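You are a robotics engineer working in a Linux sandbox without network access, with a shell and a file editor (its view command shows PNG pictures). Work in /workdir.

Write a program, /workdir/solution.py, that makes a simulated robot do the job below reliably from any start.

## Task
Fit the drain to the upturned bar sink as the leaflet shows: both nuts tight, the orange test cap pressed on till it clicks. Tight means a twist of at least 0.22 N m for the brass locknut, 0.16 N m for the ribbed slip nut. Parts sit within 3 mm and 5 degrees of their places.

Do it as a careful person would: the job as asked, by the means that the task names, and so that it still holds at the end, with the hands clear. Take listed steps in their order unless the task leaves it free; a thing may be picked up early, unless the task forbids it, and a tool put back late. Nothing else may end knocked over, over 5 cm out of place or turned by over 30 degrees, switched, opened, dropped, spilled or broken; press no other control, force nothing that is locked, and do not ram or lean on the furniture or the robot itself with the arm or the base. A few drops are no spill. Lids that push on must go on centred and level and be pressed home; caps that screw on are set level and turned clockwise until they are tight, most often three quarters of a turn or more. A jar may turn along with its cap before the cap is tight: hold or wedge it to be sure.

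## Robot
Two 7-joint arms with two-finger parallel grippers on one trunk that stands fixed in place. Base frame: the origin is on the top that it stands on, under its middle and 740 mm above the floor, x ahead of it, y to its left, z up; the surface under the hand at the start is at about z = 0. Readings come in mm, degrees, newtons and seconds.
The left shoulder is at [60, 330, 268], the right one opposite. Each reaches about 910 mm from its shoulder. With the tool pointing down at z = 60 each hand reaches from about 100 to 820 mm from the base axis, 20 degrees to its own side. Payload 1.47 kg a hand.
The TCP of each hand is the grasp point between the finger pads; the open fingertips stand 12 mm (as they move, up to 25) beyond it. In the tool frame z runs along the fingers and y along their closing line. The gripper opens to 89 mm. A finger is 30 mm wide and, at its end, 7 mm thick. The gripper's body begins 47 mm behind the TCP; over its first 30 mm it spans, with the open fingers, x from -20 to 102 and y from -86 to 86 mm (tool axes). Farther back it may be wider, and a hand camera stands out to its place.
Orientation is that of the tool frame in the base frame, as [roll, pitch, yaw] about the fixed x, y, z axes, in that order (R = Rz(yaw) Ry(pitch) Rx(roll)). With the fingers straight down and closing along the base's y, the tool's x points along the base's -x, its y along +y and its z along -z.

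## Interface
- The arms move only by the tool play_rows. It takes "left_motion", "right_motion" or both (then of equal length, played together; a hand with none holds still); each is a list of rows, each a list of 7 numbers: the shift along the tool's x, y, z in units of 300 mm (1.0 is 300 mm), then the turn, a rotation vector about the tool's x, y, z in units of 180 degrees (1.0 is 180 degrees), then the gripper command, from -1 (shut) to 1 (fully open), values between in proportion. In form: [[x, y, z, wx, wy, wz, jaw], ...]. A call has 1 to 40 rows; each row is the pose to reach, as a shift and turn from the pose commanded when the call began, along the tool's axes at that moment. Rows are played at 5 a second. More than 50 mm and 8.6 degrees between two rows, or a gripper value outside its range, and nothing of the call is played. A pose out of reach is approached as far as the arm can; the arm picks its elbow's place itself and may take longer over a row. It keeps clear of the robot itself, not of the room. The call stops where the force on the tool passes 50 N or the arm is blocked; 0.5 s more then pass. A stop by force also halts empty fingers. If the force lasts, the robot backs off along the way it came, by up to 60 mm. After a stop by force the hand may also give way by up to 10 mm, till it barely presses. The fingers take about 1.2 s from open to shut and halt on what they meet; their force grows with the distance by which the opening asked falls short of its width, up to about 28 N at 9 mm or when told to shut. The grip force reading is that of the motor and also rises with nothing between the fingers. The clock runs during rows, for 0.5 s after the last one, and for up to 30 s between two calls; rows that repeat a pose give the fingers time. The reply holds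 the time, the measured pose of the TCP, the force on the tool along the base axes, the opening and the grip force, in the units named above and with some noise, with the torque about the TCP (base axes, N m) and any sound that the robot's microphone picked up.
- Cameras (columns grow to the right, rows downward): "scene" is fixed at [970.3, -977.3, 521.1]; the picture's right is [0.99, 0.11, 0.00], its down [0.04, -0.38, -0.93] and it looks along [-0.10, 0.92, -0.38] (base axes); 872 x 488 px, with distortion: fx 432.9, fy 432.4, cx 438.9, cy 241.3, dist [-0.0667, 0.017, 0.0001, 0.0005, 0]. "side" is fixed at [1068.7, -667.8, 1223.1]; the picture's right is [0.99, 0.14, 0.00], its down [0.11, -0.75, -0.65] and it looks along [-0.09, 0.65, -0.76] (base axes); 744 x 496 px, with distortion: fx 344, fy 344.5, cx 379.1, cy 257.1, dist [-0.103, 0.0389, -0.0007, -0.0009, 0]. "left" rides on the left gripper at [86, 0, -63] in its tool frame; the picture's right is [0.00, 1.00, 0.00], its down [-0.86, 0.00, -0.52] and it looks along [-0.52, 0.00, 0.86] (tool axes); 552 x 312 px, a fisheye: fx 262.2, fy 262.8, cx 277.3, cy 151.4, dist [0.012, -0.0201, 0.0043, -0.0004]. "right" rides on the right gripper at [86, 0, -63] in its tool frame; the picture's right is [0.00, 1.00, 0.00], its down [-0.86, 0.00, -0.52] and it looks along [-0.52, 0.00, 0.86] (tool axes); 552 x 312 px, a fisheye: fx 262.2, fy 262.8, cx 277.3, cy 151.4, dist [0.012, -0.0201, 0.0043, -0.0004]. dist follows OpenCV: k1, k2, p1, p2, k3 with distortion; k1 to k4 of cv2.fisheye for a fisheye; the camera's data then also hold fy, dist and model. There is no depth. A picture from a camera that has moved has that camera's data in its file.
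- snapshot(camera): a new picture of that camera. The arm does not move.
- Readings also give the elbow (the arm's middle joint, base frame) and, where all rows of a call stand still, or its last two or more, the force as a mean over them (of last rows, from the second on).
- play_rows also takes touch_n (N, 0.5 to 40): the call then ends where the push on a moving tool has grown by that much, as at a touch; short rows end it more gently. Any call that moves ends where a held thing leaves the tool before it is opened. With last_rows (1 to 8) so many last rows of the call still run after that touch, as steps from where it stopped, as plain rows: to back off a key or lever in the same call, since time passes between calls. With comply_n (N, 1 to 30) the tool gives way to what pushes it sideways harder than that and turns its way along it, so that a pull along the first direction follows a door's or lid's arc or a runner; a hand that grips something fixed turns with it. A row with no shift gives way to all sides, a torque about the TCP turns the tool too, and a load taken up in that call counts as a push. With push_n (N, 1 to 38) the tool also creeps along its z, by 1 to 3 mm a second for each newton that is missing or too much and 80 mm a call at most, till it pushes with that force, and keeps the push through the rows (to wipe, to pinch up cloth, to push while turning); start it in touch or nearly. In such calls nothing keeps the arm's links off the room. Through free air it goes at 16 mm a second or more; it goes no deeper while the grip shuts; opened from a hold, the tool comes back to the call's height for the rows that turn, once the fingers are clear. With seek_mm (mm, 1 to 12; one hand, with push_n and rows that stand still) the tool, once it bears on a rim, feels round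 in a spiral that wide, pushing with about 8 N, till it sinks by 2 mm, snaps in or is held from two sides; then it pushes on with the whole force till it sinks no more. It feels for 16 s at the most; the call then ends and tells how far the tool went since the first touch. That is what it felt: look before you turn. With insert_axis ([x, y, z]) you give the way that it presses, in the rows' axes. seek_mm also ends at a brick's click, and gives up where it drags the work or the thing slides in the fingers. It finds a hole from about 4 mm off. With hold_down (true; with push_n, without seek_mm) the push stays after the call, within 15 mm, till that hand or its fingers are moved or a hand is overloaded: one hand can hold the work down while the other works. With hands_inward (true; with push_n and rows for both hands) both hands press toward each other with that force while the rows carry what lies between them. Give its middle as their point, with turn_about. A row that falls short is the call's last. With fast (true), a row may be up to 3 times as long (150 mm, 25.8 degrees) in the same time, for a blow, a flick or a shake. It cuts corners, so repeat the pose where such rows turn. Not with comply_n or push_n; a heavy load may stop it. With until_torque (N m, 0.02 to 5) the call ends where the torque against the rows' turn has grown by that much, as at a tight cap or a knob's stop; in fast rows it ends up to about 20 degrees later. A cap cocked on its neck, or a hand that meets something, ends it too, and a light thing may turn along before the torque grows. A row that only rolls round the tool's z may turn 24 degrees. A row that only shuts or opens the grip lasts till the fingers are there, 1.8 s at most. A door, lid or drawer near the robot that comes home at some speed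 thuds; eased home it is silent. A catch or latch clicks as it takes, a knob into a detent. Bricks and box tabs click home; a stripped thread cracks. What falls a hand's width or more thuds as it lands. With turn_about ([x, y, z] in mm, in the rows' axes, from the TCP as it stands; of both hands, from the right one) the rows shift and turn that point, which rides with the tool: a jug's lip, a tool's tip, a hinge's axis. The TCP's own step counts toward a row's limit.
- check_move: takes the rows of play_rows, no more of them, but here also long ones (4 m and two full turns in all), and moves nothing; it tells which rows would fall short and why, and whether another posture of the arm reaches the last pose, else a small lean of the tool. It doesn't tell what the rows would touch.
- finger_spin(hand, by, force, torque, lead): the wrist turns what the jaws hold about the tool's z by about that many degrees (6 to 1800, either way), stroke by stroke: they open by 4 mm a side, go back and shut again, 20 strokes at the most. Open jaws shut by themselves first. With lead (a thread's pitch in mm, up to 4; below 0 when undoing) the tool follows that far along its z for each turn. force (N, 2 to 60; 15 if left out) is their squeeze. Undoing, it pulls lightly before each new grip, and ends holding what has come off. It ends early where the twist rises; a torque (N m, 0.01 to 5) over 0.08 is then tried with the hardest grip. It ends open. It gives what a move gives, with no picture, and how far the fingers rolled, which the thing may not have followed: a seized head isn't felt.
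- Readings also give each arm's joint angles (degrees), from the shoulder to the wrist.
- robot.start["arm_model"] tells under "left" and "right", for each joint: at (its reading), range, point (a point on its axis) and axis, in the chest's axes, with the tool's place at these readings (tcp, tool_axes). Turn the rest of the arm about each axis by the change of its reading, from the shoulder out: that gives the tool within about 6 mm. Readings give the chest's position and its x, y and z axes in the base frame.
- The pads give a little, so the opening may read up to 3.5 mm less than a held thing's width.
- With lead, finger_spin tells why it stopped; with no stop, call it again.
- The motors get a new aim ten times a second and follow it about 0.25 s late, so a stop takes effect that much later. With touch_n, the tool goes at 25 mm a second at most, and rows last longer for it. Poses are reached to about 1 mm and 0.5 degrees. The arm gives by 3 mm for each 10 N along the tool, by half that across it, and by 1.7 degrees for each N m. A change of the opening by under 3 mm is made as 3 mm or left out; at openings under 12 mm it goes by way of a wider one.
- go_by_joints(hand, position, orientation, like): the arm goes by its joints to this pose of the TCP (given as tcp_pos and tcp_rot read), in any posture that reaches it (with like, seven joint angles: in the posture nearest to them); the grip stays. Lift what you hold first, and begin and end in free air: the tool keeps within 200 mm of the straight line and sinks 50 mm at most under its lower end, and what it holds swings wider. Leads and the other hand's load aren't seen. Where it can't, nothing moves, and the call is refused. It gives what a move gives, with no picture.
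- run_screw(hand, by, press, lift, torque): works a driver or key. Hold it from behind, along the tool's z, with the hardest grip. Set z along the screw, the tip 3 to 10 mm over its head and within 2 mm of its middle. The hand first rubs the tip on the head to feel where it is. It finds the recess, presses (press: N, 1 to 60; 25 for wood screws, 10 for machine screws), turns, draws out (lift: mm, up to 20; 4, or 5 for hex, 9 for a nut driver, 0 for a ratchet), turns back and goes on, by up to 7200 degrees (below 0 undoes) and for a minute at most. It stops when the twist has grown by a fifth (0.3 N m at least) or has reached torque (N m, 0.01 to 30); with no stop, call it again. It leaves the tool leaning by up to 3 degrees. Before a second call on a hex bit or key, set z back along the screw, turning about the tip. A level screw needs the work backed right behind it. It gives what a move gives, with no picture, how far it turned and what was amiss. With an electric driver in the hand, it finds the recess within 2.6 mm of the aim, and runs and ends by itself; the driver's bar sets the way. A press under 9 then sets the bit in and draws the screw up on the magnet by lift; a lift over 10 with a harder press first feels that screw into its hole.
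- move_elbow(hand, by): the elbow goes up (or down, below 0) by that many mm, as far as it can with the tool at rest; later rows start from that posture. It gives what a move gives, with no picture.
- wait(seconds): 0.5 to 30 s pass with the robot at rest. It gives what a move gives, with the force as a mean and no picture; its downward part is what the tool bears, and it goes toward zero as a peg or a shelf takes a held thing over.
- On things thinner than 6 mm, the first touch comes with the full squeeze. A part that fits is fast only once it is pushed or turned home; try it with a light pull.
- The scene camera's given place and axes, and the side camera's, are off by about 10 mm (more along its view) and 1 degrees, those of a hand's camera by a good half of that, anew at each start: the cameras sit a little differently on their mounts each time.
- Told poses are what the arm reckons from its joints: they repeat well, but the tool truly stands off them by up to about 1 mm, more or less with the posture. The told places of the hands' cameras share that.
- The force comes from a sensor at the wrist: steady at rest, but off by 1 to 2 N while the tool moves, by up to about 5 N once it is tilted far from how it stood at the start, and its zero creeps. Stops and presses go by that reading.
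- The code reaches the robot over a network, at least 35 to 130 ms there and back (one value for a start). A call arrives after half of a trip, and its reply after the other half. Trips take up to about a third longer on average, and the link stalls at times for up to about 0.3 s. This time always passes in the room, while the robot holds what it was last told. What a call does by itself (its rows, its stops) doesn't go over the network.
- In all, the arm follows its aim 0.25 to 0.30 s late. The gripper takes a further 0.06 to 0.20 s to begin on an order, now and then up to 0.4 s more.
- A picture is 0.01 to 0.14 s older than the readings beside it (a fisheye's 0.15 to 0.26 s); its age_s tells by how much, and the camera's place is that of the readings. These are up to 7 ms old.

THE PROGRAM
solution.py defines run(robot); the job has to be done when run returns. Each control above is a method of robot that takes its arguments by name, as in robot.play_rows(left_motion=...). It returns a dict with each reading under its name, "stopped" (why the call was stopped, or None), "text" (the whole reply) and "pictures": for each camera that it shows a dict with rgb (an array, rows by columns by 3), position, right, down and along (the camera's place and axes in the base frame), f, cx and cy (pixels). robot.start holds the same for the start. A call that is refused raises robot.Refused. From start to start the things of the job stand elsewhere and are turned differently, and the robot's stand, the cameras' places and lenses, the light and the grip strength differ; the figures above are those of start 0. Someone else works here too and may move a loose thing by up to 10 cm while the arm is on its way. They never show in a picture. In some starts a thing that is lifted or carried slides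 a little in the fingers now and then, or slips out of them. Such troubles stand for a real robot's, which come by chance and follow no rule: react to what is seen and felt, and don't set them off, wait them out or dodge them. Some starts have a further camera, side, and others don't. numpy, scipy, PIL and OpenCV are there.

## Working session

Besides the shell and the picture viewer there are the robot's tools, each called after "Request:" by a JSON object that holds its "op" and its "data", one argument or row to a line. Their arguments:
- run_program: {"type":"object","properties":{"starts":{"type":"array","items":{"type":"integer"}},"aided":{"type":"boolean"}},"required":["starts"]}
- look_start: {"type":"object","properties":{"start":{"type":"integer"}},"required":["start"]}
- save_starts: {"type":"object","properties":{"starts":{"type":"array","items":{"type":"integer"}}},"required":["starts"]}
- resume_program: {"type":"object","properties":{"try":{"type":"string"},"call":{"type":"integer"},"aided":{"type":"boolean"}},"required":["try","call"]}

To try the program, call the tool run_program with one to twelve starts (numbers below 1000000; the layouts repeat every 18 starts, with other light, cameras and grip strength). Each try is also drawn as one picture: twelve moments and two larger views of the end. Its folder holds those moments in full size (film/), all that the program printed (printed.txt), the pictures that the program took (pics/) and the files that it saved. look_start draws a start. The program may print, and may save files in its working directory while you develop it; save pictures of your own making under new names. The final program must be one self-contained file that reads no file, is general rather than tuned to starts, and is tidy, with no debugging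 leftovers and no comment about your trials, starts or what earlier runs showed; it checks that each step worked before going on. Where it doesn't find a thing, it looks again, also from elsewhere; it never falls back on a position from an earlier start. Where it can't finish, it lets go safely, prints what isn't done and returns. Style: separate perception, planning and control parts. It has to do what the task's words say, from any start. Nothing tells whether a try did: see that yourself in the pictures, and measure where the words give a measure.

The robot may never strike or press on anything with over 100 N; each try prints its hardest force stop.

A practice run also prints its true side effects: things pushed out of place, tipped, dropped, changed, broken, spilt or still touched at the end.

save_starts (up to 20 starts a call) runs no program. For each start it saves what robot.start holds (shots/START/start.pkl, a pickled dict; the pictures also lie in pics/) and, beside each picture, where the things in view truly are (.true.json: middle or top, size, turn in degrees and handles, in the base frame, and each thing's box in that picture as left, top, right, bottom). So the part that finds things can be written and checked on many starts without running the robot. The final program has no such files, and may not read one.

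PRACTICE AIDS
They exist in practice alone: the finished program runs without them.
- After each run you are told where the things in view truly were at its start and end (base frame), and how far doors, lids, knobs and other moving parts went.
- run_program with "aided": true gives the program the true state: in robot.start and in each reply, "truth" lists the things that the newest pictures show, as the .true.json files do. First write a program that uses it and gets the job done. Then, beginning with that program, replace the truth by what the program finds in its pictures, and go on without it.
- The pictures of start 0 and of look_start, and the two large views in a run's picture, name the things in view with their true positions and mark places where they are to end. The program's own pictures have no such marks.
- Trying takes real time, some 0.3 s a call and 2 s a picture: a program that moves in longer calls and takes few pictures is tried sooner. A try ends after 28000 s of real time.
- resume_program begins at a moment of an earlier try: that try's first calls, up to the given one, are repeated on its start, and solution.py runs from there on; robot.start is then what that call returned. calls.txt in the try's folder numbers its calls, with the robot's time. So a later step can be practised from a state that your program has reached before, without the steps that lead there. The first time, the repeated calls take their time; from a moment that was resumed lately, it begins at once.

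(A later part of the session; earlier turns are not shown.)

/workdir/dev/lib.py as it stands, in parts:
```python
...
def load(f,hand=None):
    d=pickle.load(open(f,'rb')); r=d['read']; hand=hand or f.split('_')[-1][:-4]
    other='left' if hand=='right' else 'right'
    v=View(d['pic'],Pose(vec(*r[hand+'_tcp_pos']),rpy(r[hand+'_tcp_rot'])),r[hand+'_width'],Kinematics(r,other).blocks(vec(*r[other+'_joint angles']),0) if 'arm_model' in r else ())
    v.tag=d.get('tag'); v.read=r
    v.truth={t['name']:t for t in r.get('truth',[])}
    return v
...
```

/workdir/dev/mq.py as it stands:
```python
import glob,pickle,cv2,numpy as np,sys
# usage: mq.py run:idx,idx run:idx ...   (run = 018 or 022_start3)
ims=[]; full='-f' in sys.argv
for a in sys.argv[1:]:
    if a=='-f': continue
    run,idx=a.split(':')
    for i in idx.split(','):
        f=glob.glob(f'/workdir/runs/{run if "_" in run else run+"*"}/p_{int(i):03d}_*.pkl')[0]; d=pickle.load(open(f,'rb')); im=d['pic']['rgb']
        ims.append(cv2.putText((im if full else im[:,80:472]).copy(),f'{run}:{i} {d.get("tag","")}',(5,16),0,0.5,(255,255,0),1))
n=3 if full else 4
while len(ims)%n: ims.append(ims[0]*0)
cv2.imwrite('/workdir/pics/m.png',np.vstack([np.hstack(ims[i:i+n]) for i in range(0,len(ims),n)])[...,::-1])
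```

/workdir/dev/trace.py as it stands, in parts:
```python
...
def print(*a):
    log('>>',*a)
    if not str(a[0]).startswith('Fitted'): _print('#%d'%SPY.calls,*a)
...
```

Request:
{"op": "run_program", "data": {
  "starts": [37,38,39,40,41,43,44,46],
  "aided": true
}}

```text
start 37: the program ran to its end; ended at 438 s after 293 calls; force stops 0; side effects: none; picture: runs/027_start37/film.png
truly, at the start (base frame, mm): upturned bar sink middle [479.0, 4.0, 70.0], turned -168.0 degrees; rubber gasket middle [583.0, -278.0, 23.0], turned 88.0 degrees; friction ring middle [500.0, -344.0, 22.0], turned 88.0 degrees; tailpiece washer middle [584.0, 227.0, 8.0], turned -32.0 degrees; flanged tailpiece middle [318.0, 363.0, 17.0], turned 88.0 degrees; brass locknut middle [423.0, -271.0, 27.0], turned 88.0 degrees; ribbed slip nut middle [610.0, 446.0, 9.0], turned 179.0 degrees; test cap middle [543.0, 315.0, 19.0], turned 102.0 degrees; leaflet middle [190.0, 51.0, 133.0], turned 88.0 degrees
truly, at the end (base frame, mm): upturned bar sink middle [480.0, 2.0, 70.0], turned -169.0 degrees; rubber gasket middle [481.0, 0.0, 102.0], turned 57.0 degrees; friction ring middle [480.0, 1.0, 105.0], turned 150.0 degrees; tailpiece washer middle [481.0, 1.0, 141.0], turned -51.0 degrees; flanged tailpiece middle [318.0, 363.0, 17.0], turned 88.0 degrees; brass locknut middle [480.0, 2.0, 111.0], turned 152.0 degrees; ribbed slip nut middle [610.0, 446.0, 9.0], turned 179.0 degrees; test cap middle [543.0, 315.0, 19.0], turned 102.0 degrees; ring board middle [501.0, -309.0, 11.0], turned 88.0 degrees; pipe board middle [466.0, 308.0, 15.0], turned 96.0 degrees
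#277 Setback: go_by_joints was refused: it found no way there; nothing moved.
#279 Setback: go_by_joints was refused: it found no way there; nothing moved.
#280 Setback: go_by_joints was refused: it found no way there; nothing moved.
#281 Setback: go_by_joints was refused: it found no way there; nothing moved.
#282 Setback: go_by_joints was refused: it found no way there; nothing moved.
#283 Setback: go_by_joints was refused: it found no way there; nothing moved.
#284 Setback: go_by_joints was refused: it found no way there; nothing moved.
#285 Setback: go_by_joints was refused: it found no way there; nothing moved.
#286 Stopped: go_by_joints was refused: it found no way there; nothing moved. Not done: tailpiece, slip nut, test cap.
done 4/7, 32 pictures, cpu 54s, wall 1195s

start 38: the program ran to its end; ended at 879 s after 585 calls; force stops 0; side effects: none; picture: runs/027_start38/film.png
truly, at the start (base frame, mm): upturned bar sink middle [493.0, 123.0, 70.0], turned -21.0 degrees; rubber gasket middle [604.0, -173.0, 23.0], turned 96.0 degrees; friction ring middle [532.0, -251.0, 22.0], turned 96.0 degrees; tailpiece washer middle [373.0, 339.0, 6.0], turned 138.0 degrees; flanged tailpiece middle [350.0, 439.0, 38.0], turned -62.0 degrees; brass locknut middle [445.0, -190.0, 27.0], turned 96.0 degrees; ribbed slip nut middle [554.0, 548.0, 9.0], turned 114.0 degrees; test cap middle [634.0, 412.0, 10.0], turned 178.0 degrees; leaflet middle [197.0, 28.0, 133.0], turned 90.0 degrees; pipe board middle [490.0, 410.0, 15.0], turned 90.0 degrees
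truly, at the end (base frame, mm): upturned bar sink middle [492.0, 120.0, 70.0], turned -23.0 degrees; rubber gasket middle [493.0, 119.0, 102.0], turned 89.0 degrees; friction ring middle [493.0, 119.0, 105.0], turned 57.0 degrees; tailpiece washer middle [492.0, 120.0, 141.0], turned 103.0 degrees; flanged tailpiece middle [493.0, 120.0, 180.0], turned -130.0 degrees; brass locknut middle [492.0, 120.0, 111.0], turned -165.0 degrees; ribbed slip nut middle [492.0, 120.0, 140.0], turned -160.0 degrees; test cap middle [493.0, 120.0, 212.0], turned -111.0 degrees; pipe board middle [490.0, 410.0, 15.0], turned 90.0 degrees
#164 Setback: the right arm was stopped: stopped in row 3 (right hand): the held thing left the tool; the commanded pose is now the measured one.
#167 Setback: the locknut is not in the hand.
#258 Setback: the locknut did not go on.
#336 Setback: the tailpiece washer is no longer where it was.
done 7/7, 59 pictures, cpu 70s, wall 2222s

start 39: the program ran to its end; ended at 475 s after 335 calls; force stops 0; side effects: none; picture: runs/027_start39/film.png
truly, at the start (base frame, mm): upturned bar sink middle [497.0, 12.0, 70.0], turned 99.0 degrees; rubber gasket middle [543.0, -245.0, 23.0], turned 107.0 degrees; friction ring middle [488.0, -335.0, 22.0], turned 107.0 degrees; tailpiece washer middle [400.0, 307.0, 6.0], turned -47.0 degrees; flanged tailpiece middle [510.0, 258.0, 17.0], turned 162.0 degrees; brass locknut middle [390.0, -292.0, 27.0], turned 107.0 degrees; ribbed slip nut middle [367.0, 418.0, 9.0], turned -86.0 degrees; test cap middle [618.0, 353.0, 16.0], turned 163.0 degrees; leaflet middle [179.0, -22.0, 133.0], turned 95.0 degrees; ring board middle [477.0, -302.0, 11.0], turned 107.0 degrees
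truly, at the end (base frame, mm): upturned bar sink middle [497.0, 12.0, 70.0], turned 97.0 degrees; rubber gasket middle [498.0, 13.0, 102.0], turned 75.0 degrees; friction ring middle [497.0, 12.0, 105.0], turned 57.0 degrees; tailpiece washer middle [497.0, 13.0, 141.0], turned -172.0 degrees; flanged tailpiece middle [509.0, 259.0, 18.0], turned 159.0 degrees; brass locknut middle [497.0, 12.0, 111.0], turned 81.0 degrees; ribbed slip nut middle [367.0, 418.0, 9.0], turned -86.0 degrees; test cap middle [618.0, 353.0, 16.0], turned 163.0 degrees; pipe board middle [517.0, 399.0, 15.0], turned 80.0 degrees; ring board middle [466.0, -288.0, 11.0], turned 96.0 degrees
truly, parts that move: teal box left front ear turns from 90 (shut) to 0 (open) degrees: 0 at the start, 0 to 0 on the way, 0 at the end; teal box left inner wall turns from 90 (shut) to 0 (open) degrees: 0 at the start, 0 to 0 on the way, 0 at the end; teal box left outer wall turns from 90 (shut) to 0 (open) degrees: 0 at the start, 0 to 0 on the way, 0 at the end; teal box front wall turns from 90 (shut) to 0 (open) degrees: 0 at the start, 0 to 0 on the way, 0 at the end; teal box right front ear turns from 90 (shut) to 0 (open) degrees: 0 at the start, 0 to 0 on the way, 0 at the end; teal box right outer wall turns from 90 (shut) to 0 (open) degrees: 0 at the start, 0 to 0 on the way, 0 at the end; teal box right inner wall turns from 90 (shut) to 0 (open) degrees: 0 at the start, 0 to 0 on the way, 0 at the end
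#98 Setback: the right arm was stopped: stopped in row 3 (right hand): the held thing left the tool; the commanded pose is now the measured one.
#297 Setback: go_by_joints was refused: it found no way there; nothing moved.
#300 Setback: go_by_joints was refused: it found no way there; nothing moved.
#303 Setback: go_by_joints was refused: it found no way there; nothing moved.
#306 Setback: go_by_joints was refused: it found no way there; nothing moved.
#309 Setback: go_by_joints was refused: it found no way there; nothing moved.
#312 Setback: go_by_joints was refused: it found no way there; nothing moved.
#315 Setback: go_by_joints was refused: it found no way there; nothing moved.
#318 Setback: go_by_joints was refused: it found no way there; nothing moved.
#321 Stopped: go_by_joints was refused: it found no way there; nothing moved. Not done: tailpiece, slip nut, test cap.
done 4/7, 43 pictures, cpu 43s, wall 1319s

start 40: the program ran to its end; ended at 483 s after 335 calls; force stops 0; side effects: none; picture: runs/027_start40/film.png
truly, at the start (base frame, mm): upturned bar sink middle [420.0, 36.0, 70.0], turned 51.0 degrees; rubber gasket middle [280.0, -229.0, 23.0], turned 45.0 degrees; friction ring middle [174.0, -221.0, 22.0], turned 45.0 degrees; tailpiece washer middle [680.0, 70.0, 6.0], turned -172.0 degrees; flanged tailpiece middle [476.0, 290.0, 17.0], turned -126.0 degrees; brass locknut middle [168.0, -115.0, 27.0], turned 45.0 degrees; ribbed slip nut middle [718.0, 267.0, 15.0], turned -118.0 degrees; test cap middle [588.0, 177.0, 19.0], turned 101.0 degrees; leaflet middle [281.0, 324.0, 133.0], turned 46.0 degrees; ring board middle [199.0, -196.0, 11.0], turned 45.0 degrees
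truly, at the end (base frame, mm): upturned bar sink middle [420.0, 35.0, 70.0], turned 50.0 degrees; rubber gasket middle [421.0, 35.0, 102.0], turned 176.0 degrees; friction ring middle [421.0, 35.0, 105.0], turned 119.0 degrees; tailpiece washer middle [420.0, 35.0, 141.0], turned -129.0 degrees; flanged tailpiece middle [476.0, 290.0, 17.0], turned -127.0 degrees; brass locknut middle [420.0, 35.0, 111.0], turned -141.0 degrees; ribbed slip nut middle [718.0, 267.0, 15.0], turned -118.0 degrees; test cap middle [588.0, 177.0, 19.0], turned 101.0 degrees; leaflet middle [281.0, 324.0, 133.0], turned 46.0 degrees; pipe board middle [618.0, 230.0, 15.0], turned 47.0 degrees
#93 Setback: the rubber gasket is hung up.
#102 Setback: the rubber gasket is hung up.
#187 Setback: no safe way there was found.
#307 Setback: no safe way there was found.
#311 Setback: no safe way there was found.
#313 Setback: no safe way there was found.
#315 Setback: no safe way there was found.
#317 Setback: no safe way there was found.
#319 Setback: no safe way there was found.
#321 Setback: no safe way there was found.
#323 Setback: no safe way there was found.
#325 Stopped: no safe way there was found. Not done: tailpiece, slip nut, test cap.
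done 4/7, 48 pictures, cpu 54s, wall 1287s

start 41: the program ran to its end; ended at 412 s after 281 calls; force stops 0; side effects: none; picture: runs/027_start41/film.png
truly, at the start (base frame, mm): upturned bar sink middle [512.0, 29.0, 70.0], turned 161.0 degrees; rubber gasket middle [559.0, -259.0, 23.0], turned 82.0 degrees; friction ring middle [470.0, -317.0, 22.0], turned 82.0 degrees; tailpiece washer middle [386.0, 319.0, 11.0], turned 130.0 degrees; flanged tailpiece middle [549.0, 218.0, 17.0], turned -5.0 degrees; brass locknut middle [401.0, -237.0, 27.0], turned 82.0 degrees; ribbed slip nut middle [635.0, 463.0, 9.0], turned 164.0 degrees; test cap middle [467.0, 263.0, 16.0], turned -70.0 degrees; leaflet middle [192.0, 26.0, 133.0], turned 89.0 degrees; ring board middle [475.0, -283.0, 11.0], turned 82.0 degrees; pipe board middle [490.0, 360.0, 15.0], turned 90.0 degrees
truly, at the end (base frame, mm): upturned bar sink middle [512.0, 31.0, 70.0], turned 159.0 degrees; rubber gasket middle [511.0, 31.0, 102.0], turned 59.0 degrees; friction ring middle [511.0, 31.0, 105.0], turned 60.0 degrees; tailpiece washer middle [386.0, 319.0, 11.0], turned 130.0 degrees; flanged tailpiece middle [549.0, 218.0, 17.0], turned -5.0 degrees; brass locknut middle [512.0, 31.0, 111.0], turned 14.0 degrees; ribbed slip nut middle [635.0, 463.0, 9.0], turned 164.0 degrees; test cap middle [467.0, 263.0, 16.0], turned -70.0 degrees; pipe board middle [490.0, 360.0, 15.0], turned 90.0 degrees; ring board middle [475.0, -283.0, 11.0], turned 82.0 degrees
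#123 Setback: the rubber gasket is hung up.
#266 Setback: go_by_joints was refused: it found no way there; nothing moved.
#267 Setback: go_by_joints was refused: it found no way there; nothing moved.
#268 Setback: go_by_joints was refused: it found no way there; nothing moved.
#269 Setback: go_by_joints was refused: it found no way there; nothing moved.
#270 Setback: go_by_joints was refused: it found no way there; nothing moved.
#271 Setback: go_by_joints was refused: it found no way there; nothing moved.
#272 Setback: go_by_joints was refused: it found no way there; nothing moved.
#273 Setback: go_by_joints was refused: it found no way there; nothing moved.
#274 Stopped: go_by_joints was refused: it found no way there; nothing moved. Not done: tailpiece washer, tailpiece, slip nut, test cap.
done 3/7, 30 pictures, cpu 38s, wall 1139s

start 43: the program ran to its end; ended at 935 s after 608 calls; force stops 0; side effects: none; picture: runs/027_start43/film.png
truly, at the start (base frame, mm): upturned bar sink middle [516.0, 9.0, 70.0], turned 91.0 degrees; rubber gasket middle [569.0, -235.0, 23.0], turned 101.0 degrees; friction ring middle [504.0, -320.0, 22.0], turned 101.0 degrees; tailpiece washer middle [349.0, 229.0, 6.0], turned 169.0 degrees; flanged tailpiece middle [426.0, 484.0, 17.0], turned 168.0 degrees; brass locknut middle [412.0, -267.0, 27.0], turned 101.0 degrees; ribbed slip nut middle [606.0, 267.0, 13.0], turned 97.0 degrees; test cap middle [632.0, 356.0, 10.0], turned 92.0 degrees; leaflet middle [212.0, -58.0, 133.0], turned 84.0 degrees; ring board middle [497.0, -285.0, 11.0], turned 101.0 degrees; pipe board middle [490.0, 360.0, 15.0], turned 90.0 degrees
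truly, at the end (base frame, mm): upturned bar sink middle [514.0, 11.0, 70.0], turned 89.0 degrees; rubber gasket middle [515.0, 10.0, 102.0], turned 159.0 degrees; friction ring middle [514.0, 10.0, 105.0], turned 178.0 degrees; tailpiece washer middle [514.0, 11.0, 141.0], turned 37.0 degrees; flanged tailpiece middle [514.0, 11.0, 180.0], turned 45.0 degrees; brass locknut middle [514.0, 11.0, 111.0], turned -166.0 degrees; ribbed slip nut middle [514.0, 11.0, 140.0], turned 59.0 degrees; test cap middle [632.0, 356.0, 10.0], turned 92.0 degrees; pipe board middle [490.0, 360.0, 15.0], turned 90.0 degrees; ring board middle [493.0, -287.0, 11.0], turned 103.0 degrees
#93 Setback: the rubber gasket is not in the hand.
#112 Setback: the right arm was stopped: stopped in row 4 (right hand): the held thing left the tool; the commanded pose is now the measured one.
#116 Setback: the rubber gasket is not in the hand.
#134 Setback: the right arm was stopped: stopped in row 3 (right hand): the held thing left the tool; the commanded pose is now the measured one.
#139 Setback: the rubber gasket is not in the hand.
#160 Setback: the right arm was stopped: stopped in row 4 (right hand): the held thing left the tool; the commanded pose is now the measured one.
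#164 Setback: the rubber gasket is not in the hand.
#182 Setback: the right arm was stopped: stopped in row 4 (right hand): the held thing left the tool; the commanded pose is now the measured one.
#432 Setback: the slip nut is no longer where it was.
#593 Setback: the slip nut is not seen on the spigot.
#605 Setback: the slip nut lies the wrong way up.
#605 Setback: the slip nut lies the wrong way up.
#605 Setback: the slip nut lies the wrong way up.
#605 Setback: the slip nut lies the wrong way up.
#605 Setback: the slip nut lies the wrong way up.
#605 Setback: the slip nut lies the wrong way up.
#605 Stopped: the slip nut lies the wrong way up. Not done: slip nut, test cap.
done 5/7, 64 pictures, cpu 64s, wall 2284s

start 44: the program ran to its end; ended at 612 s after 400 calls; force stops 0; side effects: none; picture: runs/027_start44/film.png
truly, at the start (base frame, mm): upturned bar sink middle [498.0, 78.0, 70.0], turned -107.0 degrees; rubber gasket middle [569.0, -175.0, 23.0], turned 87.0 degrees; friction ring middle [486.0, -240.0, 22.0], turned 87.0 degrees; tailpiece washer middle [496.0, 395.0, 15.0], turned -85.0 degrees; flanged tailpiece middle [350.0, 403.0, 17.0], turned 85.0 degrees; brass locknut middle [410.0, -165.0, 27.0], turned 87.0 degrees; ribbed slip nut middle [349.0, 297.0, 9.0], turned -27.0 degrees; test cap middle [632.0, 344.0, 10.0], turned -113.0 degrees; leaflet middle [215.0, -10.0, 133.0], turned 90.0 degrees; ring board middle [488.0, -205.0, 11.0], turned 87.0 degrees; pipe board middle [490.0, 360.0, 15.0], turned 90.0 degrees
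truly, at the end (base frame, mm): upturned bar sink middle [497.0, 80.0, 70.0], turned -108.0 degrees; rubber gasket middle [497.0, 81.0, 102.0], turned 94.0 degrees; friction ring middle [497.0, 80.0, 105.0], turned 178.0 degrees; tailpiece washer middle [497.0, 80.0, 141.0], turned 95.0 degrees; flanged tailpiece middle [350.0, 403.0, 17.0], turned 85.0 degrees; brass locknut middle [497.0, 80.0, 111.0], turned 158.0 degrees; ribbed slip nut middle [349.0, 297.0, 9.0], turned -27.0 degrees; test cap middle [632.0, 344.0, 10.0], turned -113.0 degrees; pipe board middle [490.0, 360.0, 15.0], turned 90.0 degrees
#264 Setback: the tailpiece is no longer where it was.
#281 Setback: the tailpiece is no longer where it was.
#297 Setback: the tailpiece is no longer where it was.
#311 Setback: the tailpiece is no longer where it was.
#329 Setback: the tailpiece is no longer where it was.
#345 Setback: the tailpiece is no longer where it was.
#359 Setback: the tailpiece is no longer where it was.
#380 Setback: the tailpiece is no longer where it was.
#396 Stopped: the tailpiece is no longer where it was. Not done: tailpiece, slip nut, test cap.
done 4/7, 50 pictures, cpu 96s, wall 1519s

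start 46: the program ran to its end; ended at 790 s after 483 calls; force stops 0; side effects: none; picture: runs/027_start46/film.png
truly, at the start (base frame, mm): upturned bar sink middle [476.0, 30.0, 70.0], turned 104.0 degrees; rubber gasket middle [590.0, -233.0, 23.0], turned 103.0 degrees; friction ring middle [528.0, -319.0, 22.0], turned 103.0 degrees; tailpiece washer middle [376.0, 274.0, 6.0], turned 117.0 degrees; flanged tailpiece middle [419.0, 507.0, 18.0], turned 3.0 degrees; brass locknut middle [434.0, -269.0, 27.0], turned 103.0 degrees; ribbed slip nut middle [623.0, 234.0, 9.0], turned 1.0 degrees; test cap middle [554.0, 492.0, 10.0], turned -22.0 degrees; leaflet middle [170.0, -30.0, 133.0], turned 87.0 degrees; pipe board middle [490.0, 360.0, 15.0], turned 90.0 degrees; ring board middle [520.0, -285.0, 11.0], turned 103.0 degrees
truly, at the end (base frame, mm): upturned bar sink middle [476.0, 29.0, 70.0], turned 103.0 degrees; rubber gasket middle [477.0, 29.0, 102.0], turned 95.0 degrees; friction ring middle [476.0, 30.0, 105.0], turned 59.0 degrees; flanged tailpiece middle [476.0, 30.0, 180.0], turned 80.0 degrees; brass locknut middle [476.0, 29.0, 111.0], turned 84.0 degrees; ribbed slip nut middle [476.0, 29.0, 140.0], turned 16.0 degrees; test cap middle [476.0, 30.0, 212.0], turned -81.0 degrees; pipe board middle [490.0, 360.0, 15.0], turned 90.0 degrees; ring board middle [520.0, -285.0, 11.0], turned 103.0 degrees
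done 7/7, 52 pictures, cpu 57s, wall 2087s
```

```bash
cd /workdir; python dev/sum.py 027 | grep -v "go_by_joints\|no safe way\|wrong way" | cut -c1-260
```

```text
== 027_start37
   #103 p13 141s sight_held rubber gasket from [-0.1 0. 16.1] ax0.1 to [ 3. 1.1 13.7] t178.2 y180 s=1.61 ax-1.8 | err [ 3.1 0.3 -2.1] t0
   #154 p20 204s sight_on_stack friction ring [480.2 3.7 105.5] t0.3 y60 s=1.68| err [ 2.2 -0.3 0.5] t0 y152.0
   T1448(.24 .48 .26 .51 .63) | min again 1.30 held 1.44 stack 0.54 on_stack 1.55 | end #293 p32 438s
== 027_start38
   #164 p22 218s    stopped play_rows stopped in row 3 (right hand): the held thing left the tool; the commanded pose is now the measured one
   #164 p22 218s    text play_rows ['stopped in row 3 (right hand): the held thing left the tool; the commanded pose is now the measured one']
   #164 p22 218s >> Setback: the right arm was stopped: stopped in row 3 (right hand): the held thing left the tool; the commanded pose is now the measured one.
   #167 p23 220s sight_held locknut from [ 0.6 0. 16.8] ax0.0 to [ 5.7 0. 23.9] t179.3 y67 s=0.25 ax-0.7 | err [ 7.5 3.1 -97.1] t0
   #167 p23 220s >> Setback: the locknut is not in the hand.
   #258 p28 325s >> Setback: the locknut did not go on.
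   #336 p36 463s sight_again tailpiece washer [341.9 314.2 10. ] t16.9 y-1 s=0.22| err [ 26.9 -69.8 4. ] t0 y138.0
   #336 p36 463s >> Setback: the tailpiece washer is no longer where it was.
   p28:probes19 T1449(.16 .36 .41 .66 .34 .76 .51) p50:probes2 T1436(.30 .27 .40 .34) | min again 0.22 held 0.25 stack 0.47 on_stack 1.40 | end #585 p59 879s
== 027_start39
   #98 p12 139s    stopped play_rows stopped in row 3 (right hand): the held thing left the tool; the commanded pose is now the measured one
   #98 p12 139s    text play_rows ['stopped in row 3 (right hand): the held thing left the tool; the commanded pose is now the measured one']
   #98 p12 139s >> Setback: the right arm was stopped: stopped in row 3 (right hand): the held thing left the tool; the commanded pose is now the measured one.
   #252 p30 380s sight_held tailpiece washer from [ 0.1 -0. 22.4] ax-11.9 to [-1.8 0.7 24.8] t169.3 y-144 s=1.32 ax-10.6 | err [-2.1 0.8 2.4] t0
   #274 p33 406s sight_again tailpiece [509.3 258.6 13.8] t89.4 y-11 s=1.63| err [-0.7 0.6 -3.2] t92 y162.0
   #280 p34 412s sight_again tailpiece [509.1 258.5 14. ] t90.0 y-11 s=1.57| err [-0.9 0.5 -3. ] t92 y162.0
   T1443(.33 .53 .30 .53 .32 .61 .51) | min again 1.30 held 1.32 stack 0.51 on_stack 1.44 | end #335 p43 475s
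== 027_start40
   #93 p16 118s sight_on_stack rubber gasket [419.1 36.6 108.2] t11.7 y176 s=1.44| err [ 0.1 1.6 -3.8] t17 y177.0
   #93 p16 118s >> Setback: the rubber gasket is hung up.
   #102 p17 130s sight_on_stack rubber gasket [418.8 35.3 116.4] t1.7 y176 s=1.18| err [-0.2 -0.7 4.4] t19 y177.0
   #102 p17 130s >> Setback: the rubber gasket is hung up.
   #252 p32 368s sight_again tailpiece washer [678.7 70. 9.5] t11.1 y2 s=1.19| err [-1.3 -0. 3.5] t0 y-172.0
   p16:tamp p17:tamp p18:tamp T1441(.28 .50 .47) | min again 1.19 held 1.26 stack 0.48 on_stack 1.18 | end #335 p48 483s
== 027_start41
   #86 p11 120s sight_again rubber gasket [ 558.8 -257. 23. ] t0.0 y0 s=1.55| err [-0.2 2. -0. ] t0 y82.0
   #100 p14 138s sight_held rubber gasket from [ 0.2 -0.2 16.7] ax0.6 to [ 0.3 -0.5 16.8] t179.3 y180 s=1.66 ax0.7 | err [ 2. -0.5 -0.5] t1
   #111 p15 150s sight_on_stack rubber gasket [512.3 29.6 107.3] t12.2 y-121 s=1.57| err [-0.7 -0.4 -4.7] t20 y62.0
   #123 p16 165s sight_on_stack rubber gasket [511.8 29.9 108.2] t12.1 y-120 s=1.56| err [-1.2 0.9 -3.8] t17 y62.0
   #123 p16 165s >> Setback: the rubber gasket is hung up.
   #137 p17 182s sight_on_stack rubber gasket [511.9 29.5 103.2] t0.3 y-120 s=1.43| err [-1.1 -0.5 -8.8] t20 y62.0
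   #172 p22 227s sight_on_stack friction ring [511.3 30. 112.7] t11.8 y-21 s=1.62| err [-0.7 1. -2.3] t18 y62.0
   p16:tamp p17:tamp p23:tamp T1466(.16 .72 .32 .61 .30 .58 .58) | min again 1.40 held 1.55 stack 0.53 on_stack 1.43 | end #281 p30 412s
== 027_start43
   #93 p13 123s sight_held rubber gasket from [ 0.3 0. 16.8] ax-0.1 to [ 3.3 -0. 16.8] t177.4 y-180 s=0.50 ax-2.6 | err [ 2.8 -0.8 -74.4] t0
   #93 p13 123s >> Setback: the rubber gasket is not in the hand.
   #112 p16 152s    stopped play_rows stopped in row 4 (right hand): the held thing left the tool; the commanded pose is now the measured one
   #112 p16 152s    text play_rows ['stopped in row 4 (right hand): the held thing left the tool; the commanded pose is now the measured one']
   #112 p16 152s >> Setback: the right arm was stopped: stopped in row 4 (right hand): the held thing left the tool; the commanded pose is now the measured one.
   #116 p17 155s sight_held rubber gasket from [-0. 0. 16.5] ax0.1 to [ 6.9 -0. 16.6] t176.0 y180 s=0.45 ax-4.0 | err [ 5.3 -0.6 -84.6] t0
   #116 p17 155s >> Setback: the rubber gasket is not in the hand.
   #134 p20 182s    stopped play_rows stopped in row 3 (right hand): the held thing left the tool; the commanded pose is now the measured one
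   #134 p20 182s    text play_rows ['stopped in row 3 (right hand): the held thing left the tool; the commanded pose is now the measured one']
   #134 p20 182s >> Setback: the right arm was stopped: stopped in row 3 (right hand): the held thing left the tool; the commanded pose is now the measured one.
   #139 p21 186s sight_held rubber gasket from [-0.1 -0. 16.7] ax0.1 to [ 5.3 0.1 23.7] t179.5 y180 s=0.26 ax-0.4 | err [ 4.8 -0.5 -100.3] t0
   #139 p21 186s >> Setback: the rubber gasket is not in the hand.
   #160 p24 216s    stopped play_rows stopped in row 4 (right hand): the held thing left the tool; the commanded pose is now the measured one
   #160 p24 216s    text play_rows ['stopped in row 4 (right hand): the held thing left the tool; the commanded pose is now the measured one']
   #160 p24 216s >> Setback: the right arm was stopped: stopped in row 4 (right hand): the held thing left the tool; the commanded pose is now the measured one.
   #164 p25 219s sight_held rubber gasket from [-0.3 -0. 16.2] ax0.1 to [ 7. 0. 16.3] t176.2 y-180 s=0.46 ax-3.8 | err [ 9.7 -0.2 -85.7] t0
   #164 p25 219s >> Setback: the rubber gasket is not in the hand.
   #182 p28 250s    stopped play_rows stopped in row 4 (right hand): the held thing left the tool; the commanded pose is now the measured one
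   #182 p28 250s    text play_rows ['stopped in row 4 (right hand): the held thing left the tool; the commanded pose is now the measured one']
   #182 p28 250s >> Setback: the right arm was stopped: stopped in row 4 (right hand): the held thing left the tool; the commanded pose is now the measured one.
   #193 p30 265s sight_held rubber gasket from [-0.4 0.7 23.6] ax0.5 to [ 2.2 -0.2 20.7] t178.3 y180 s=1.55 ax-1.7 | err [ 2.2 0. -2.9] t1
   #351 p47 506s sight_held tailpiece washer from [-0.3 0.2 21. ] ax0.4 to [-5.2 -0.4 25. ] t178.2 y-178 s=1.35 ax1.8 | err [-3.8 -0.6 4.8] t0
   #362 p48 519s sight_on_stack tailpiece washer [514.8 12.6 140.5] t1.1 y-122 s=1.34| err [-2.2 -2.4 -4.5] t14 y45.0
   #426 p55 607s sight_again slip nut [607.2 266.5 15.8] t16.2 y2 s=1.52| err [ 1.2 -0.5 2.8] t11 y97.0
   #432 p56 613s sight_again slip nut [608.1 248.6 24.8] t17.6 y2 s=0.34| err [17.1 36.6 15.8] t0 y89.0
   #432 p56 613s >> Setback: the slip nut is no longer where it was.
   #593 p63 913s >> Setback: the slip nut is not seen on the spigot.
   T1449(.14 .71 .30 .86 .36 .58 .75) p53:probes4 T1438(.30 .27 .28 .23 .23 .46 .40) | min again 0.34 held 0.26 stack 0.42 on_stack 0.59 | end #608 p64 935s
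== 027_start44
   #261 p33 402s sight_again tailpiece [360. 400.3 21.9] t84.5 y63 s=1.03| err [10. -2.7 4.9] t92 y85.0
   #264 p34 406s sight_again tailpiece [399.6 398.1 26.7] t91.6 y-180 s=0.72| err [49.6 -4.9 9.7] t92 y85.0
   #264 p34 406s >> Setback: the tailpiece is no longer where it was.
   #281 p36 432s sight_again tailpiece [361.6 399.6 17.9] t91.4 y179 s=0.88| err [11.6 -3.4 0.9] t92 y85.0
   #281 p36 432s >> Setback: the tailpiece is no longer where it was.
   #297 p38 455s sight_again tailpiece [361.4 399.6 19. ] t89.6 y-33 s=0.93| err [11.4 -3.4 2. ] t92 y85.0
   #297 p38 455s >> Setback: the tailpiece is no longer where it was.
   #311 p40 476s sight_again tailpiece [361.9 399.6 20.4] t87.0 y-11 s=0.91| err [11.9 -3.4 3.4] t92 y85.0
   #311 p40 476s >> Setback: the tailpiece is no longer where it was.
   #329 p42 503s sight_again tailpiece [361.5 399.7 19.9] t87.4 y-12 s=0.92| err [11.5 -3.3 2.9] t92 y85.0
   #329 p42 503s >> Setback: the tailpiece is no longer where it was.
   #345 p44 527s sight_again tailpiece [361. 399.9 19.3] t88.5 y-12 s=0.91| err [11. -3.1 2.3] t92 y85.0
   #345 p44 527s >> Setback: the tailpiece is no longer where it was.
   #359 p46 548s sight_again tailpiece [391.6 397.8 26.6] t93.4 y-180 s=0.89| err [41.6 -5.2 9.6] t92 y85.0
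   #359 p46 548s >> Setback: the tailpiece is no longer where it was.
   #380 p48 579s sight_again tailpiece [352.4 401.5 19.5] t88.3 y-9 s=0.91| err [ 2.4 -1.5 2.5] t92 y85.0
   #380 p48 579s >> Setback: the tailpiece is no longer where it was.
   #396 p50 604s sight_again tailpiece [362.7 399.7 18.8] t90.4 y-164 s=0.90| err [12.7 -3.3 1.8] t92 y85.0
   #396 p50 604s >> Stopped: the tailpiece is no longer where it was. Not done: tailpiece, slip nut, test cap.
   T1442(.41 .23 .53 .58) | min again 0.72 held 1.21 stack 0.53 on_stack 1.55 | end #400 p50 612s
== 027_start46
   #103 p14 148s sight_held rubber gasket from [ 0.9 0.5 16.1] ax0.7 to [ 0.8 0.4 16. ] t179.3 y-180 s=1.70 ax0.7 | err [ 2.3 0.2 -0.8] t1
   T1441(.38 .45 .56 .47) T1442(.22 .68 .70) | min again 1.16 held 1.13 stack 0.46 on_stack 1.40 | end #483 p52 790s
```

```bash
cd /workdir; for s in 37 39 41; do echo == $s; grep -B4 -m1 REFUSED runs/027_start$s/log.txt | cut -c1-250; n=$(grep -m1 REFUSED runs/027_start$s/log.txt | cut -d' ' -f1 | tr -d '#'); head -3 runs/027_start$s/calls.txt | cut -c1-200; grep -E "^ *($((n-2))|$((n-1))|$n|$((n+1)))\b" runs/027_start$s/calls.txt | cut -c1-400; done
```

```text
== 37
#273 p32 398s sight_stack [479.9   1.3 140. ] t0.0 y13 s=0.57| err [-0.1 -0.7 -0. ] t0 y-169.0 
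#273 p32 398s sight_on_stack tailpiece washer [479.9   1.3 141.2] t0.0 y-21 s=1.55| err [-1.1  0.3  0.2] t0 y-51.0 
#273 p32 398s >> Fitted: tailpiece washer.
#273 p32 398s park False left 
#277 p32 416s    REFUSED go_by_joints it found no way there; nothing moved
1 1.4 s go_by_joints
2 3.7 s go_by_joints
3 5.7 s play_rows
275 414.2 s go_by_joints
276 415.7 s go_by_joints
277 416.9 s play_rows
278 429.0 s go_by_joints
== 39
#280 p34 412s nearby_grasp opt c15 [504.3 232.6  29.9] t158.3 y79 
#285 p34 421s feel False right [504.2 233.3  30.4] F[0.7 0.7 0.4] w46.5 short 0.5 
#290 p35 426s sight_held tailpiece from [17.8  0.  24.8] ax-52.9 to [19.5 -0.4 23.4] t110.5 y85 s=1.67 ax-53.4 | err [ 0.4 -0.8  1.2] t92 
#290 p35 426s park False left 
#297 p35 434s    REFUSED go_by_joints it found no way there; nothing moved
1 2.8 s go_by_joints
2 4.8 s play_rows
3 5.9 s wait
295 432.9 s go_by_joints
296 434.3 s go_by_joints
297 435.5 s wait
298 435.6 s snapshot
== 41
#263 p30 385s sight_on_stack locknut [511.5  32.1 111.3] t0.1 y103 s=1.45| err [-0.5  1.1  0.3] t0 y14.0 
#264 p30 387s screw_down True 
#264 p30 387s >> Fitted: locknut.
#264 p30 387s park False left 
#266 p30 390s    REFUSED go_by_joints it found no way there; nothing moved
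1 2.8 s go_by_joints
2 4.8 s play_rows
3 5.8 s wait
264 386.6 s play_rows
265 390.0 s go_by_joints
266 401.9 s go_by_joints
267 403.4 s go_by_joints
```

```bash
cd /workdir; python dev/mq.py 027_start43:12,13,16,17,28,29 027_start39:12,13 027_start38:22,23,27,28; grep -E "p1[1-6] " runs/027_start43/log.txt | cut -c1-190 | head -32
```

```text
#77 p11 103s sight_again rubber gasket [ 568.1 -234.7   23. ] t0.0 y0 s=1.60| err [-0.9  0.3 -0. ] t0 y101.0 
#77 p11 103s look_closer [ 568.1 -234.7   23. ] t0.0 y0 
#77 p11 103s rail_bearing 101 
#77 p11 103s nearby_grasp opt c0 [ 568.1 -234.7   39.5] t180.0 y-79 
#83 p12 109s sight_again rubber gasket [ 568.2 -234.9   23. ] t0.0 y0 s=1.60| err [-0.8  0.1 -0. ] t0 y101.0 
#83 p12 109s look_closer [ 568.2 -234.8   23. ] t0.0 y0 
#83 p12 109s rail_bearing 101 
#83 p12 109s nearby_grasp opt c0 [ 568.2 -234.8   39.5] t180.0 y-79 
#88 p12 117s feel False right [ 568.6 -234.4   39.8] F[-0.2 -0.1  0. ] w75.2 short 0.5 
#93 p13 123s sight_held rubber gasket from [ 0.3  0.  16.8] ax-0.1 to [ 3.3 -0.  16.8] t177.4 y-180 s=0.50 ax-2.6 | err [  2.8  -0.8 -74.4] t0 
#93 p13 123s >> Setback: the rubber gasket is not in the hand.
#95 p13 127s start right c2/0 q[ 38 -11 -24 123 -14  44  21] [ 565.7 -235.5  304.3] t156.0 y0 
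#98 p14 130s find_board ([454.8  -2.6   0. ] t0.0 y93, 0.53) 
#98 p14 130s spot_parts  cap[632 352  14]3  nut[604 262  21]11 ring[ 502 -318   22]0 sher[350 229  10]2 iece[427 471  22]100 knut[ 410 -267   26]0 sket[ 568 -235   22]0 
#99 p14 134s start right c38/35 q[ 41  16 -33 113  10  54 108] [ 567.7 -235.    38.5] t179.9 y-105 
#102 p15 137s sight_again rubber gasket [ 567.3 -235.3   23. ] t0.0 y0 s=1.60| err [-0.7  0.7 -0. ] t0 y101.0 
#102 p15 137s look_closer [ 567.3 -235.3   23. ] t0.0 y0 
#102 p15 137s rail_bearing 101 
#102 p15 137s nearby_grasp opt c44 [ 567.3 -235.3   39.5] t180.0 y-94 
#108 p16 142s sight_again rubber gasket [ 567.7 -235.1   23. ] t0.0 y0 s=1.61| err [-0.3  0.9 -0. ] t0 y101.0 
#108 p16 142s look_closer [ 567.6 -235.2   23. ] t0.0 y0 
#108 p16 142s rail_bearing 101 
#108 p16 142s nearby_grasp opt c44 [ 567.6 -235.2   39.5] t180.0 y-94 
#110 p16 148s feel False right [ 567.6 -235.2   39.5] F[-0.1  0.2 -0.1] w74.9 short 0.0 
#112 p16 152s    stopped play_rows stopped in row 4 (right hand): the held thing left the tool; the commanded pose is now the measured one
#112 p16 152s    text play_rows ['stopped in row 4 (right hand): the held thing left the tool; the commanded pose is now the measured one']
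#112 p16 152s >> Setback: the right arm was stopped: stopped in row 4 (right hand): the held thing left the tool; the commanded pose is now the measured one.
```

View /workdir/pics/m.png

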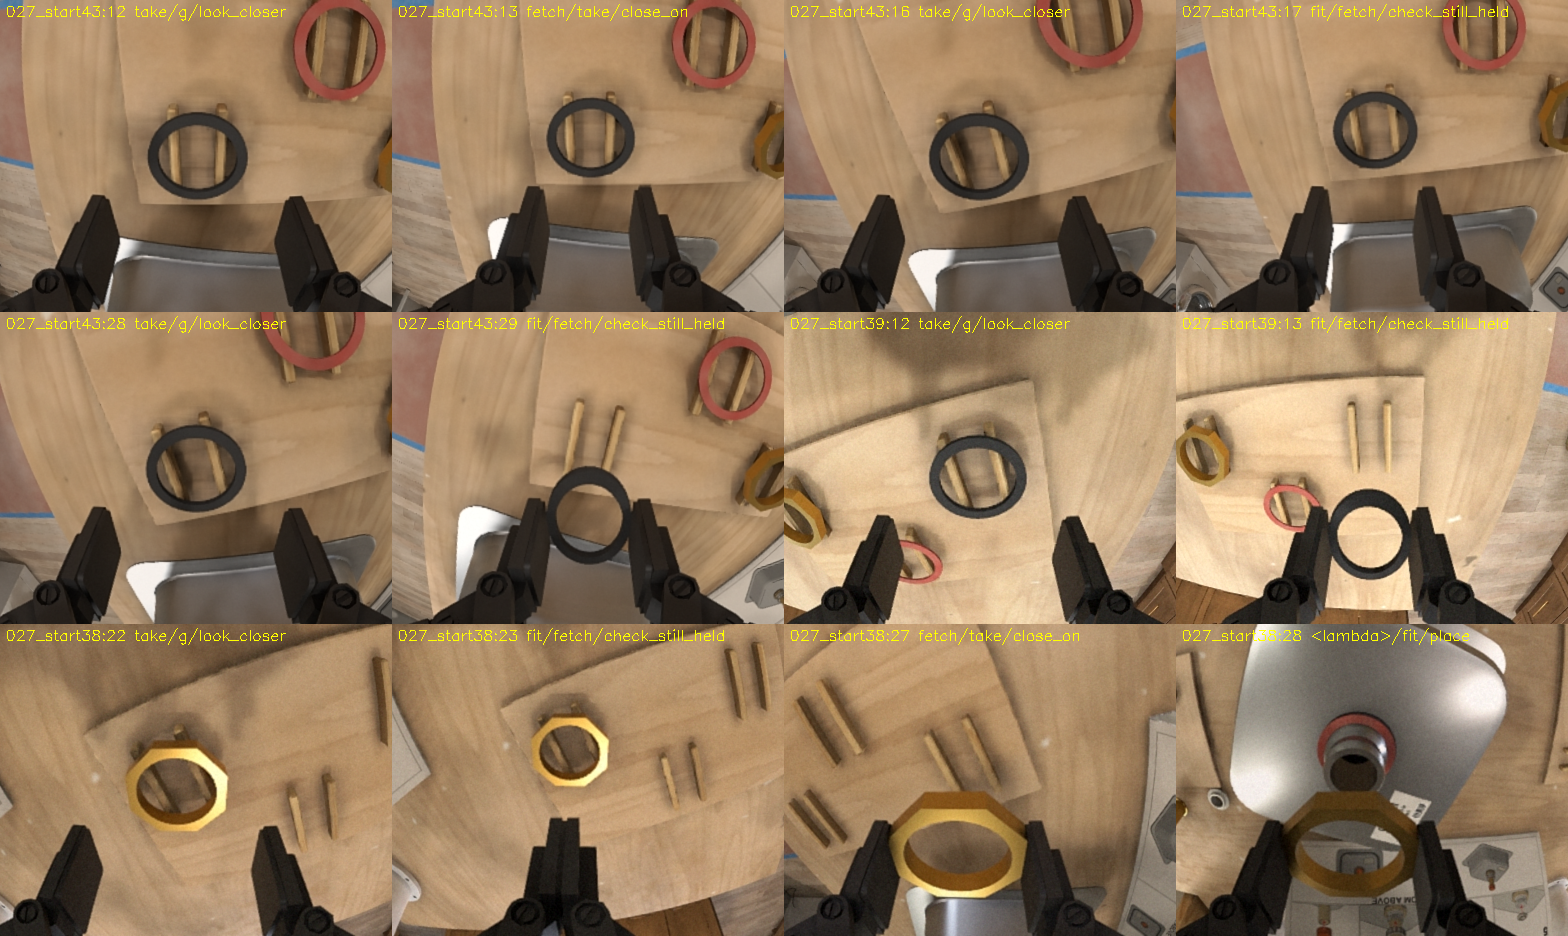

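```bash
cd /workdir; for s in 40 41; do grep -E "p(14|15|16|17|18|21|22|23) " runs/027_start$s/log.txt | grep -E "feel|start|on_stack|tamp" | cut -c1-170; echo; done; grep -n -i "gasket" dev/x[1-9].py | head -20; python - <<'E'
import pickle,glob
for r,i in [('027_start43',13),('027_start43',29),('027_start43',30),('027_start39',13),('027_start41',13),('027_start40',14),('027_start46',13),('026_start25',13),('026_start25',19)]:
    d=pickle.load(open(glob.glob(f'runs/{r}/p_{i:03d}*')[0],'rb'))['read']; print(r,i,d['right_width'],d['right_finger_force'])
E
```

```text
#79 p14 100s feel True left [418.9  35.4 162.5] F[0.4 0.2 0.1] w39.6 short 6.5 
#83 p15 104s sight_on_stack rubber gasket [418.5  35.1 110. ] t13.8 y179 s=1.50| err [-0.5  0.1 -2. ] t18 y177.0 
#86 p15 108s start left c1/0 q[ 63   0 -24 120   0  60 -23] [420.3  35.5 125.6] t180.0 y-62 
#89 p15 114s feel True left [420.5  35.5 144.5] F[-0.4 -1.   0.9] w49.7 short 18.9 
#93 p16 118s sight_on_stack rubber gasket [419.1  36.6 108.2] t11.7 y176 s=1.44| err [ 0.1  1.6 -3.8] t17 y177.0 
#93 p16 118s tamp None 
#95 p16 121s start left c1/0 q[ 63   0 -24 120   0  60  30] [420.4  35.6 125.6] t180.0 y-9 
#98 p16 127s feel True left [420.6  35.6 140.6] F[-0.3  0.2  1.7] w49.7 short 15.0 
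#102 p17 130s sight_on_stack rubber gasket [418.8  35.3 116.4] t1.7 y176 s=1.18| err [-0.2 -0.7  4.4] t19 y177.0 
#102 p17 130s tamp None 
#106 p17 136s start left c1/0 q[ 63   1 -24 120   0  60 -47] [420.5  35.3 125.6] t180.0 y-86 
#112 p17 145s feel True left [421.2  35.4 126.8] F[0.5 0.  0.5] w49.7 short 1.6 
#116 p18 148s sight_on_stack rubber gasket [420.8  35.7 101.9] t0.3 y176 s=1.56| err [-0.2 -0.3 -0.1] t0 y177.0 
#116 p18 148s tamp None 
#124 p18 162s start left c5/0 q[ 75  22   3 101  -1  57 123] [ 174.4 -220.5   38.5] t179.5 y45 
#137 p21 179s start left c2/0 q[ 62  -2 -19 121  -1  61 163] [420.3  35.  124.5] t179.9 y120 
#143 p22 189s feel False left [420.5  35.4 124.4] F[-0.2 -0.2  0. ] w60.0 short 0.4 
#147 p23 193s sight_on_stack friction ring [420.8  35.7 105.4] t0.4 y75 s=1.57| err [0.8 0.7 0.4] t0 y120.0 
#151 p23 204s start left c8/5 q[ 56   3  21 126  -2  52 -48] [ 166.5 -114.8   42.6] t179.2 y-126 

#107 p14 146s feel True right [512.1  28.6 159.8] F[-0.1 -0.4  0. ] w40.1 short 4.3 
#111 p15 150s sight_on_stack rubber gasket [512.3  29.6 107.3] t12.2 y-121 s=1.57| err [-0.7 -0.4 -4.7] t20 y62.0 
#114 p15 154s start right c1/0 q[ 73  28 -43  91  20  69  27] [512.   30.  125.6] t180.0 y-1 
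#119 p15 161s feel True right [511.7  29.5 142.7] F[ 0.1 -0.2  0.1] w50.0 short 16.9 
#123 p16 165s sight_on_stack rubber gasket [511.8  29.9 108.2] t12.1 y-120 s=1.56| err [-1.2  0.9 -3.8] t17 y62.0 
#123 p16 165s tamp None 
#127 p16 170s start right c1/0 q[ 73  28 -43  91  20  69 -37] [512.   29.8 125.6] t180.0 y63 
#133 p16 178s feel True right [512.6  29.6 142.6] F[ 0.   0.  -0.3] w50.0 short 16.9 
#137 p17 182s sight_on_stack rubber gasket [511.9  29.5 103.2] t0.3 y-120 s=1.43| err [-1.1 -0.5 -8.8] t20 y62.0 
#137 p17 182s tamp None 
#139 p17 186s start right c3/0 q[ 44  -8 -41 136  -7  50 -83] [ 469.2 -316.2   38.9] t179.8 y90 
#168 p21 224s feel True right [512.6  31.4 134.2] F[0.2 0.4 0.4] w60.0 short 10.8 
#172 p22 227s sight_on_stack friction ring [511.3  30.  112.7] t11.8 y-21 s=1.62| err [-0.7  1.  -2.3] t18 y62.0 
#175 p22 232s start right c1/0 q[ 45  22  -8  92   3  66 -91] [512.   29.7 127.6] t180.0 y127 
#179 p22 239s feel False right [512.1  29.8 128.9] F[-0.6 -0.4  2.4] w49.6 short 1.3 
#183 p23 243s sight_on_stack friction ring [511.3  29.7 104.5] t0.1 y-21 s=1.56| err [-0.7  1.7 -0.5] t0 y62.0 
#183 p23 243s tamp None 
#185 p23 248s start right c14/12 q[ 28 -17 -12 146  -5  51 -90] [ 399.1 -238.2   43.5] t179.3 y110 

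dev/x2.py:4:    for n,w,zt in (('rubber gasket',57,23),('friction ring',57,22),('brass locknut',0,26.5)):
dev/x2.py:6:        if n=='rubber gasket': b.travel(h,at_height(p,200),R,B)
dev/x3.py:6:    b.move(h,at_height(p0,60),R,step=8); b.wait(h,'lift'); b.snap(h); print(b.T['rubber gasket'])
dev/x3.py:7:    b.move(h,at_height(p0,200),R); b.wait(h,'lift'); b.snap(h); print(b.T['rubber gasket'])
dev/x3.py:9:    b.move(h,at_height(S,200),R); b.move(h,at_height(S,175),R); b.wait(h,'over'); b.snap(h); print(b.T['rubber gasket'])
dev/x3.py:10:    b.move(h,at_height(S,145),R,touch_n=3,step=3); b.wait(h,'touch'); b.snap(h); print(b.T['rubber gasket'])
dev/x3.py:11:    b.grip(h,72); b.wait(h,'open'); b.snap(h); print(b.T['rubber gasket'])
027_start43 13 39.1 0.1
027_start43 29 38.8 1.6
027_start43 30 38.8 2.0
027_start39 13 38.4 1.1
027_start41 13 39.5 1.0
027_start40 14 0.0 15.7
027_start46 13 39.7 1.1
026_start25 13 38.8 0.0
026_start25 19 39.6 1.6
```

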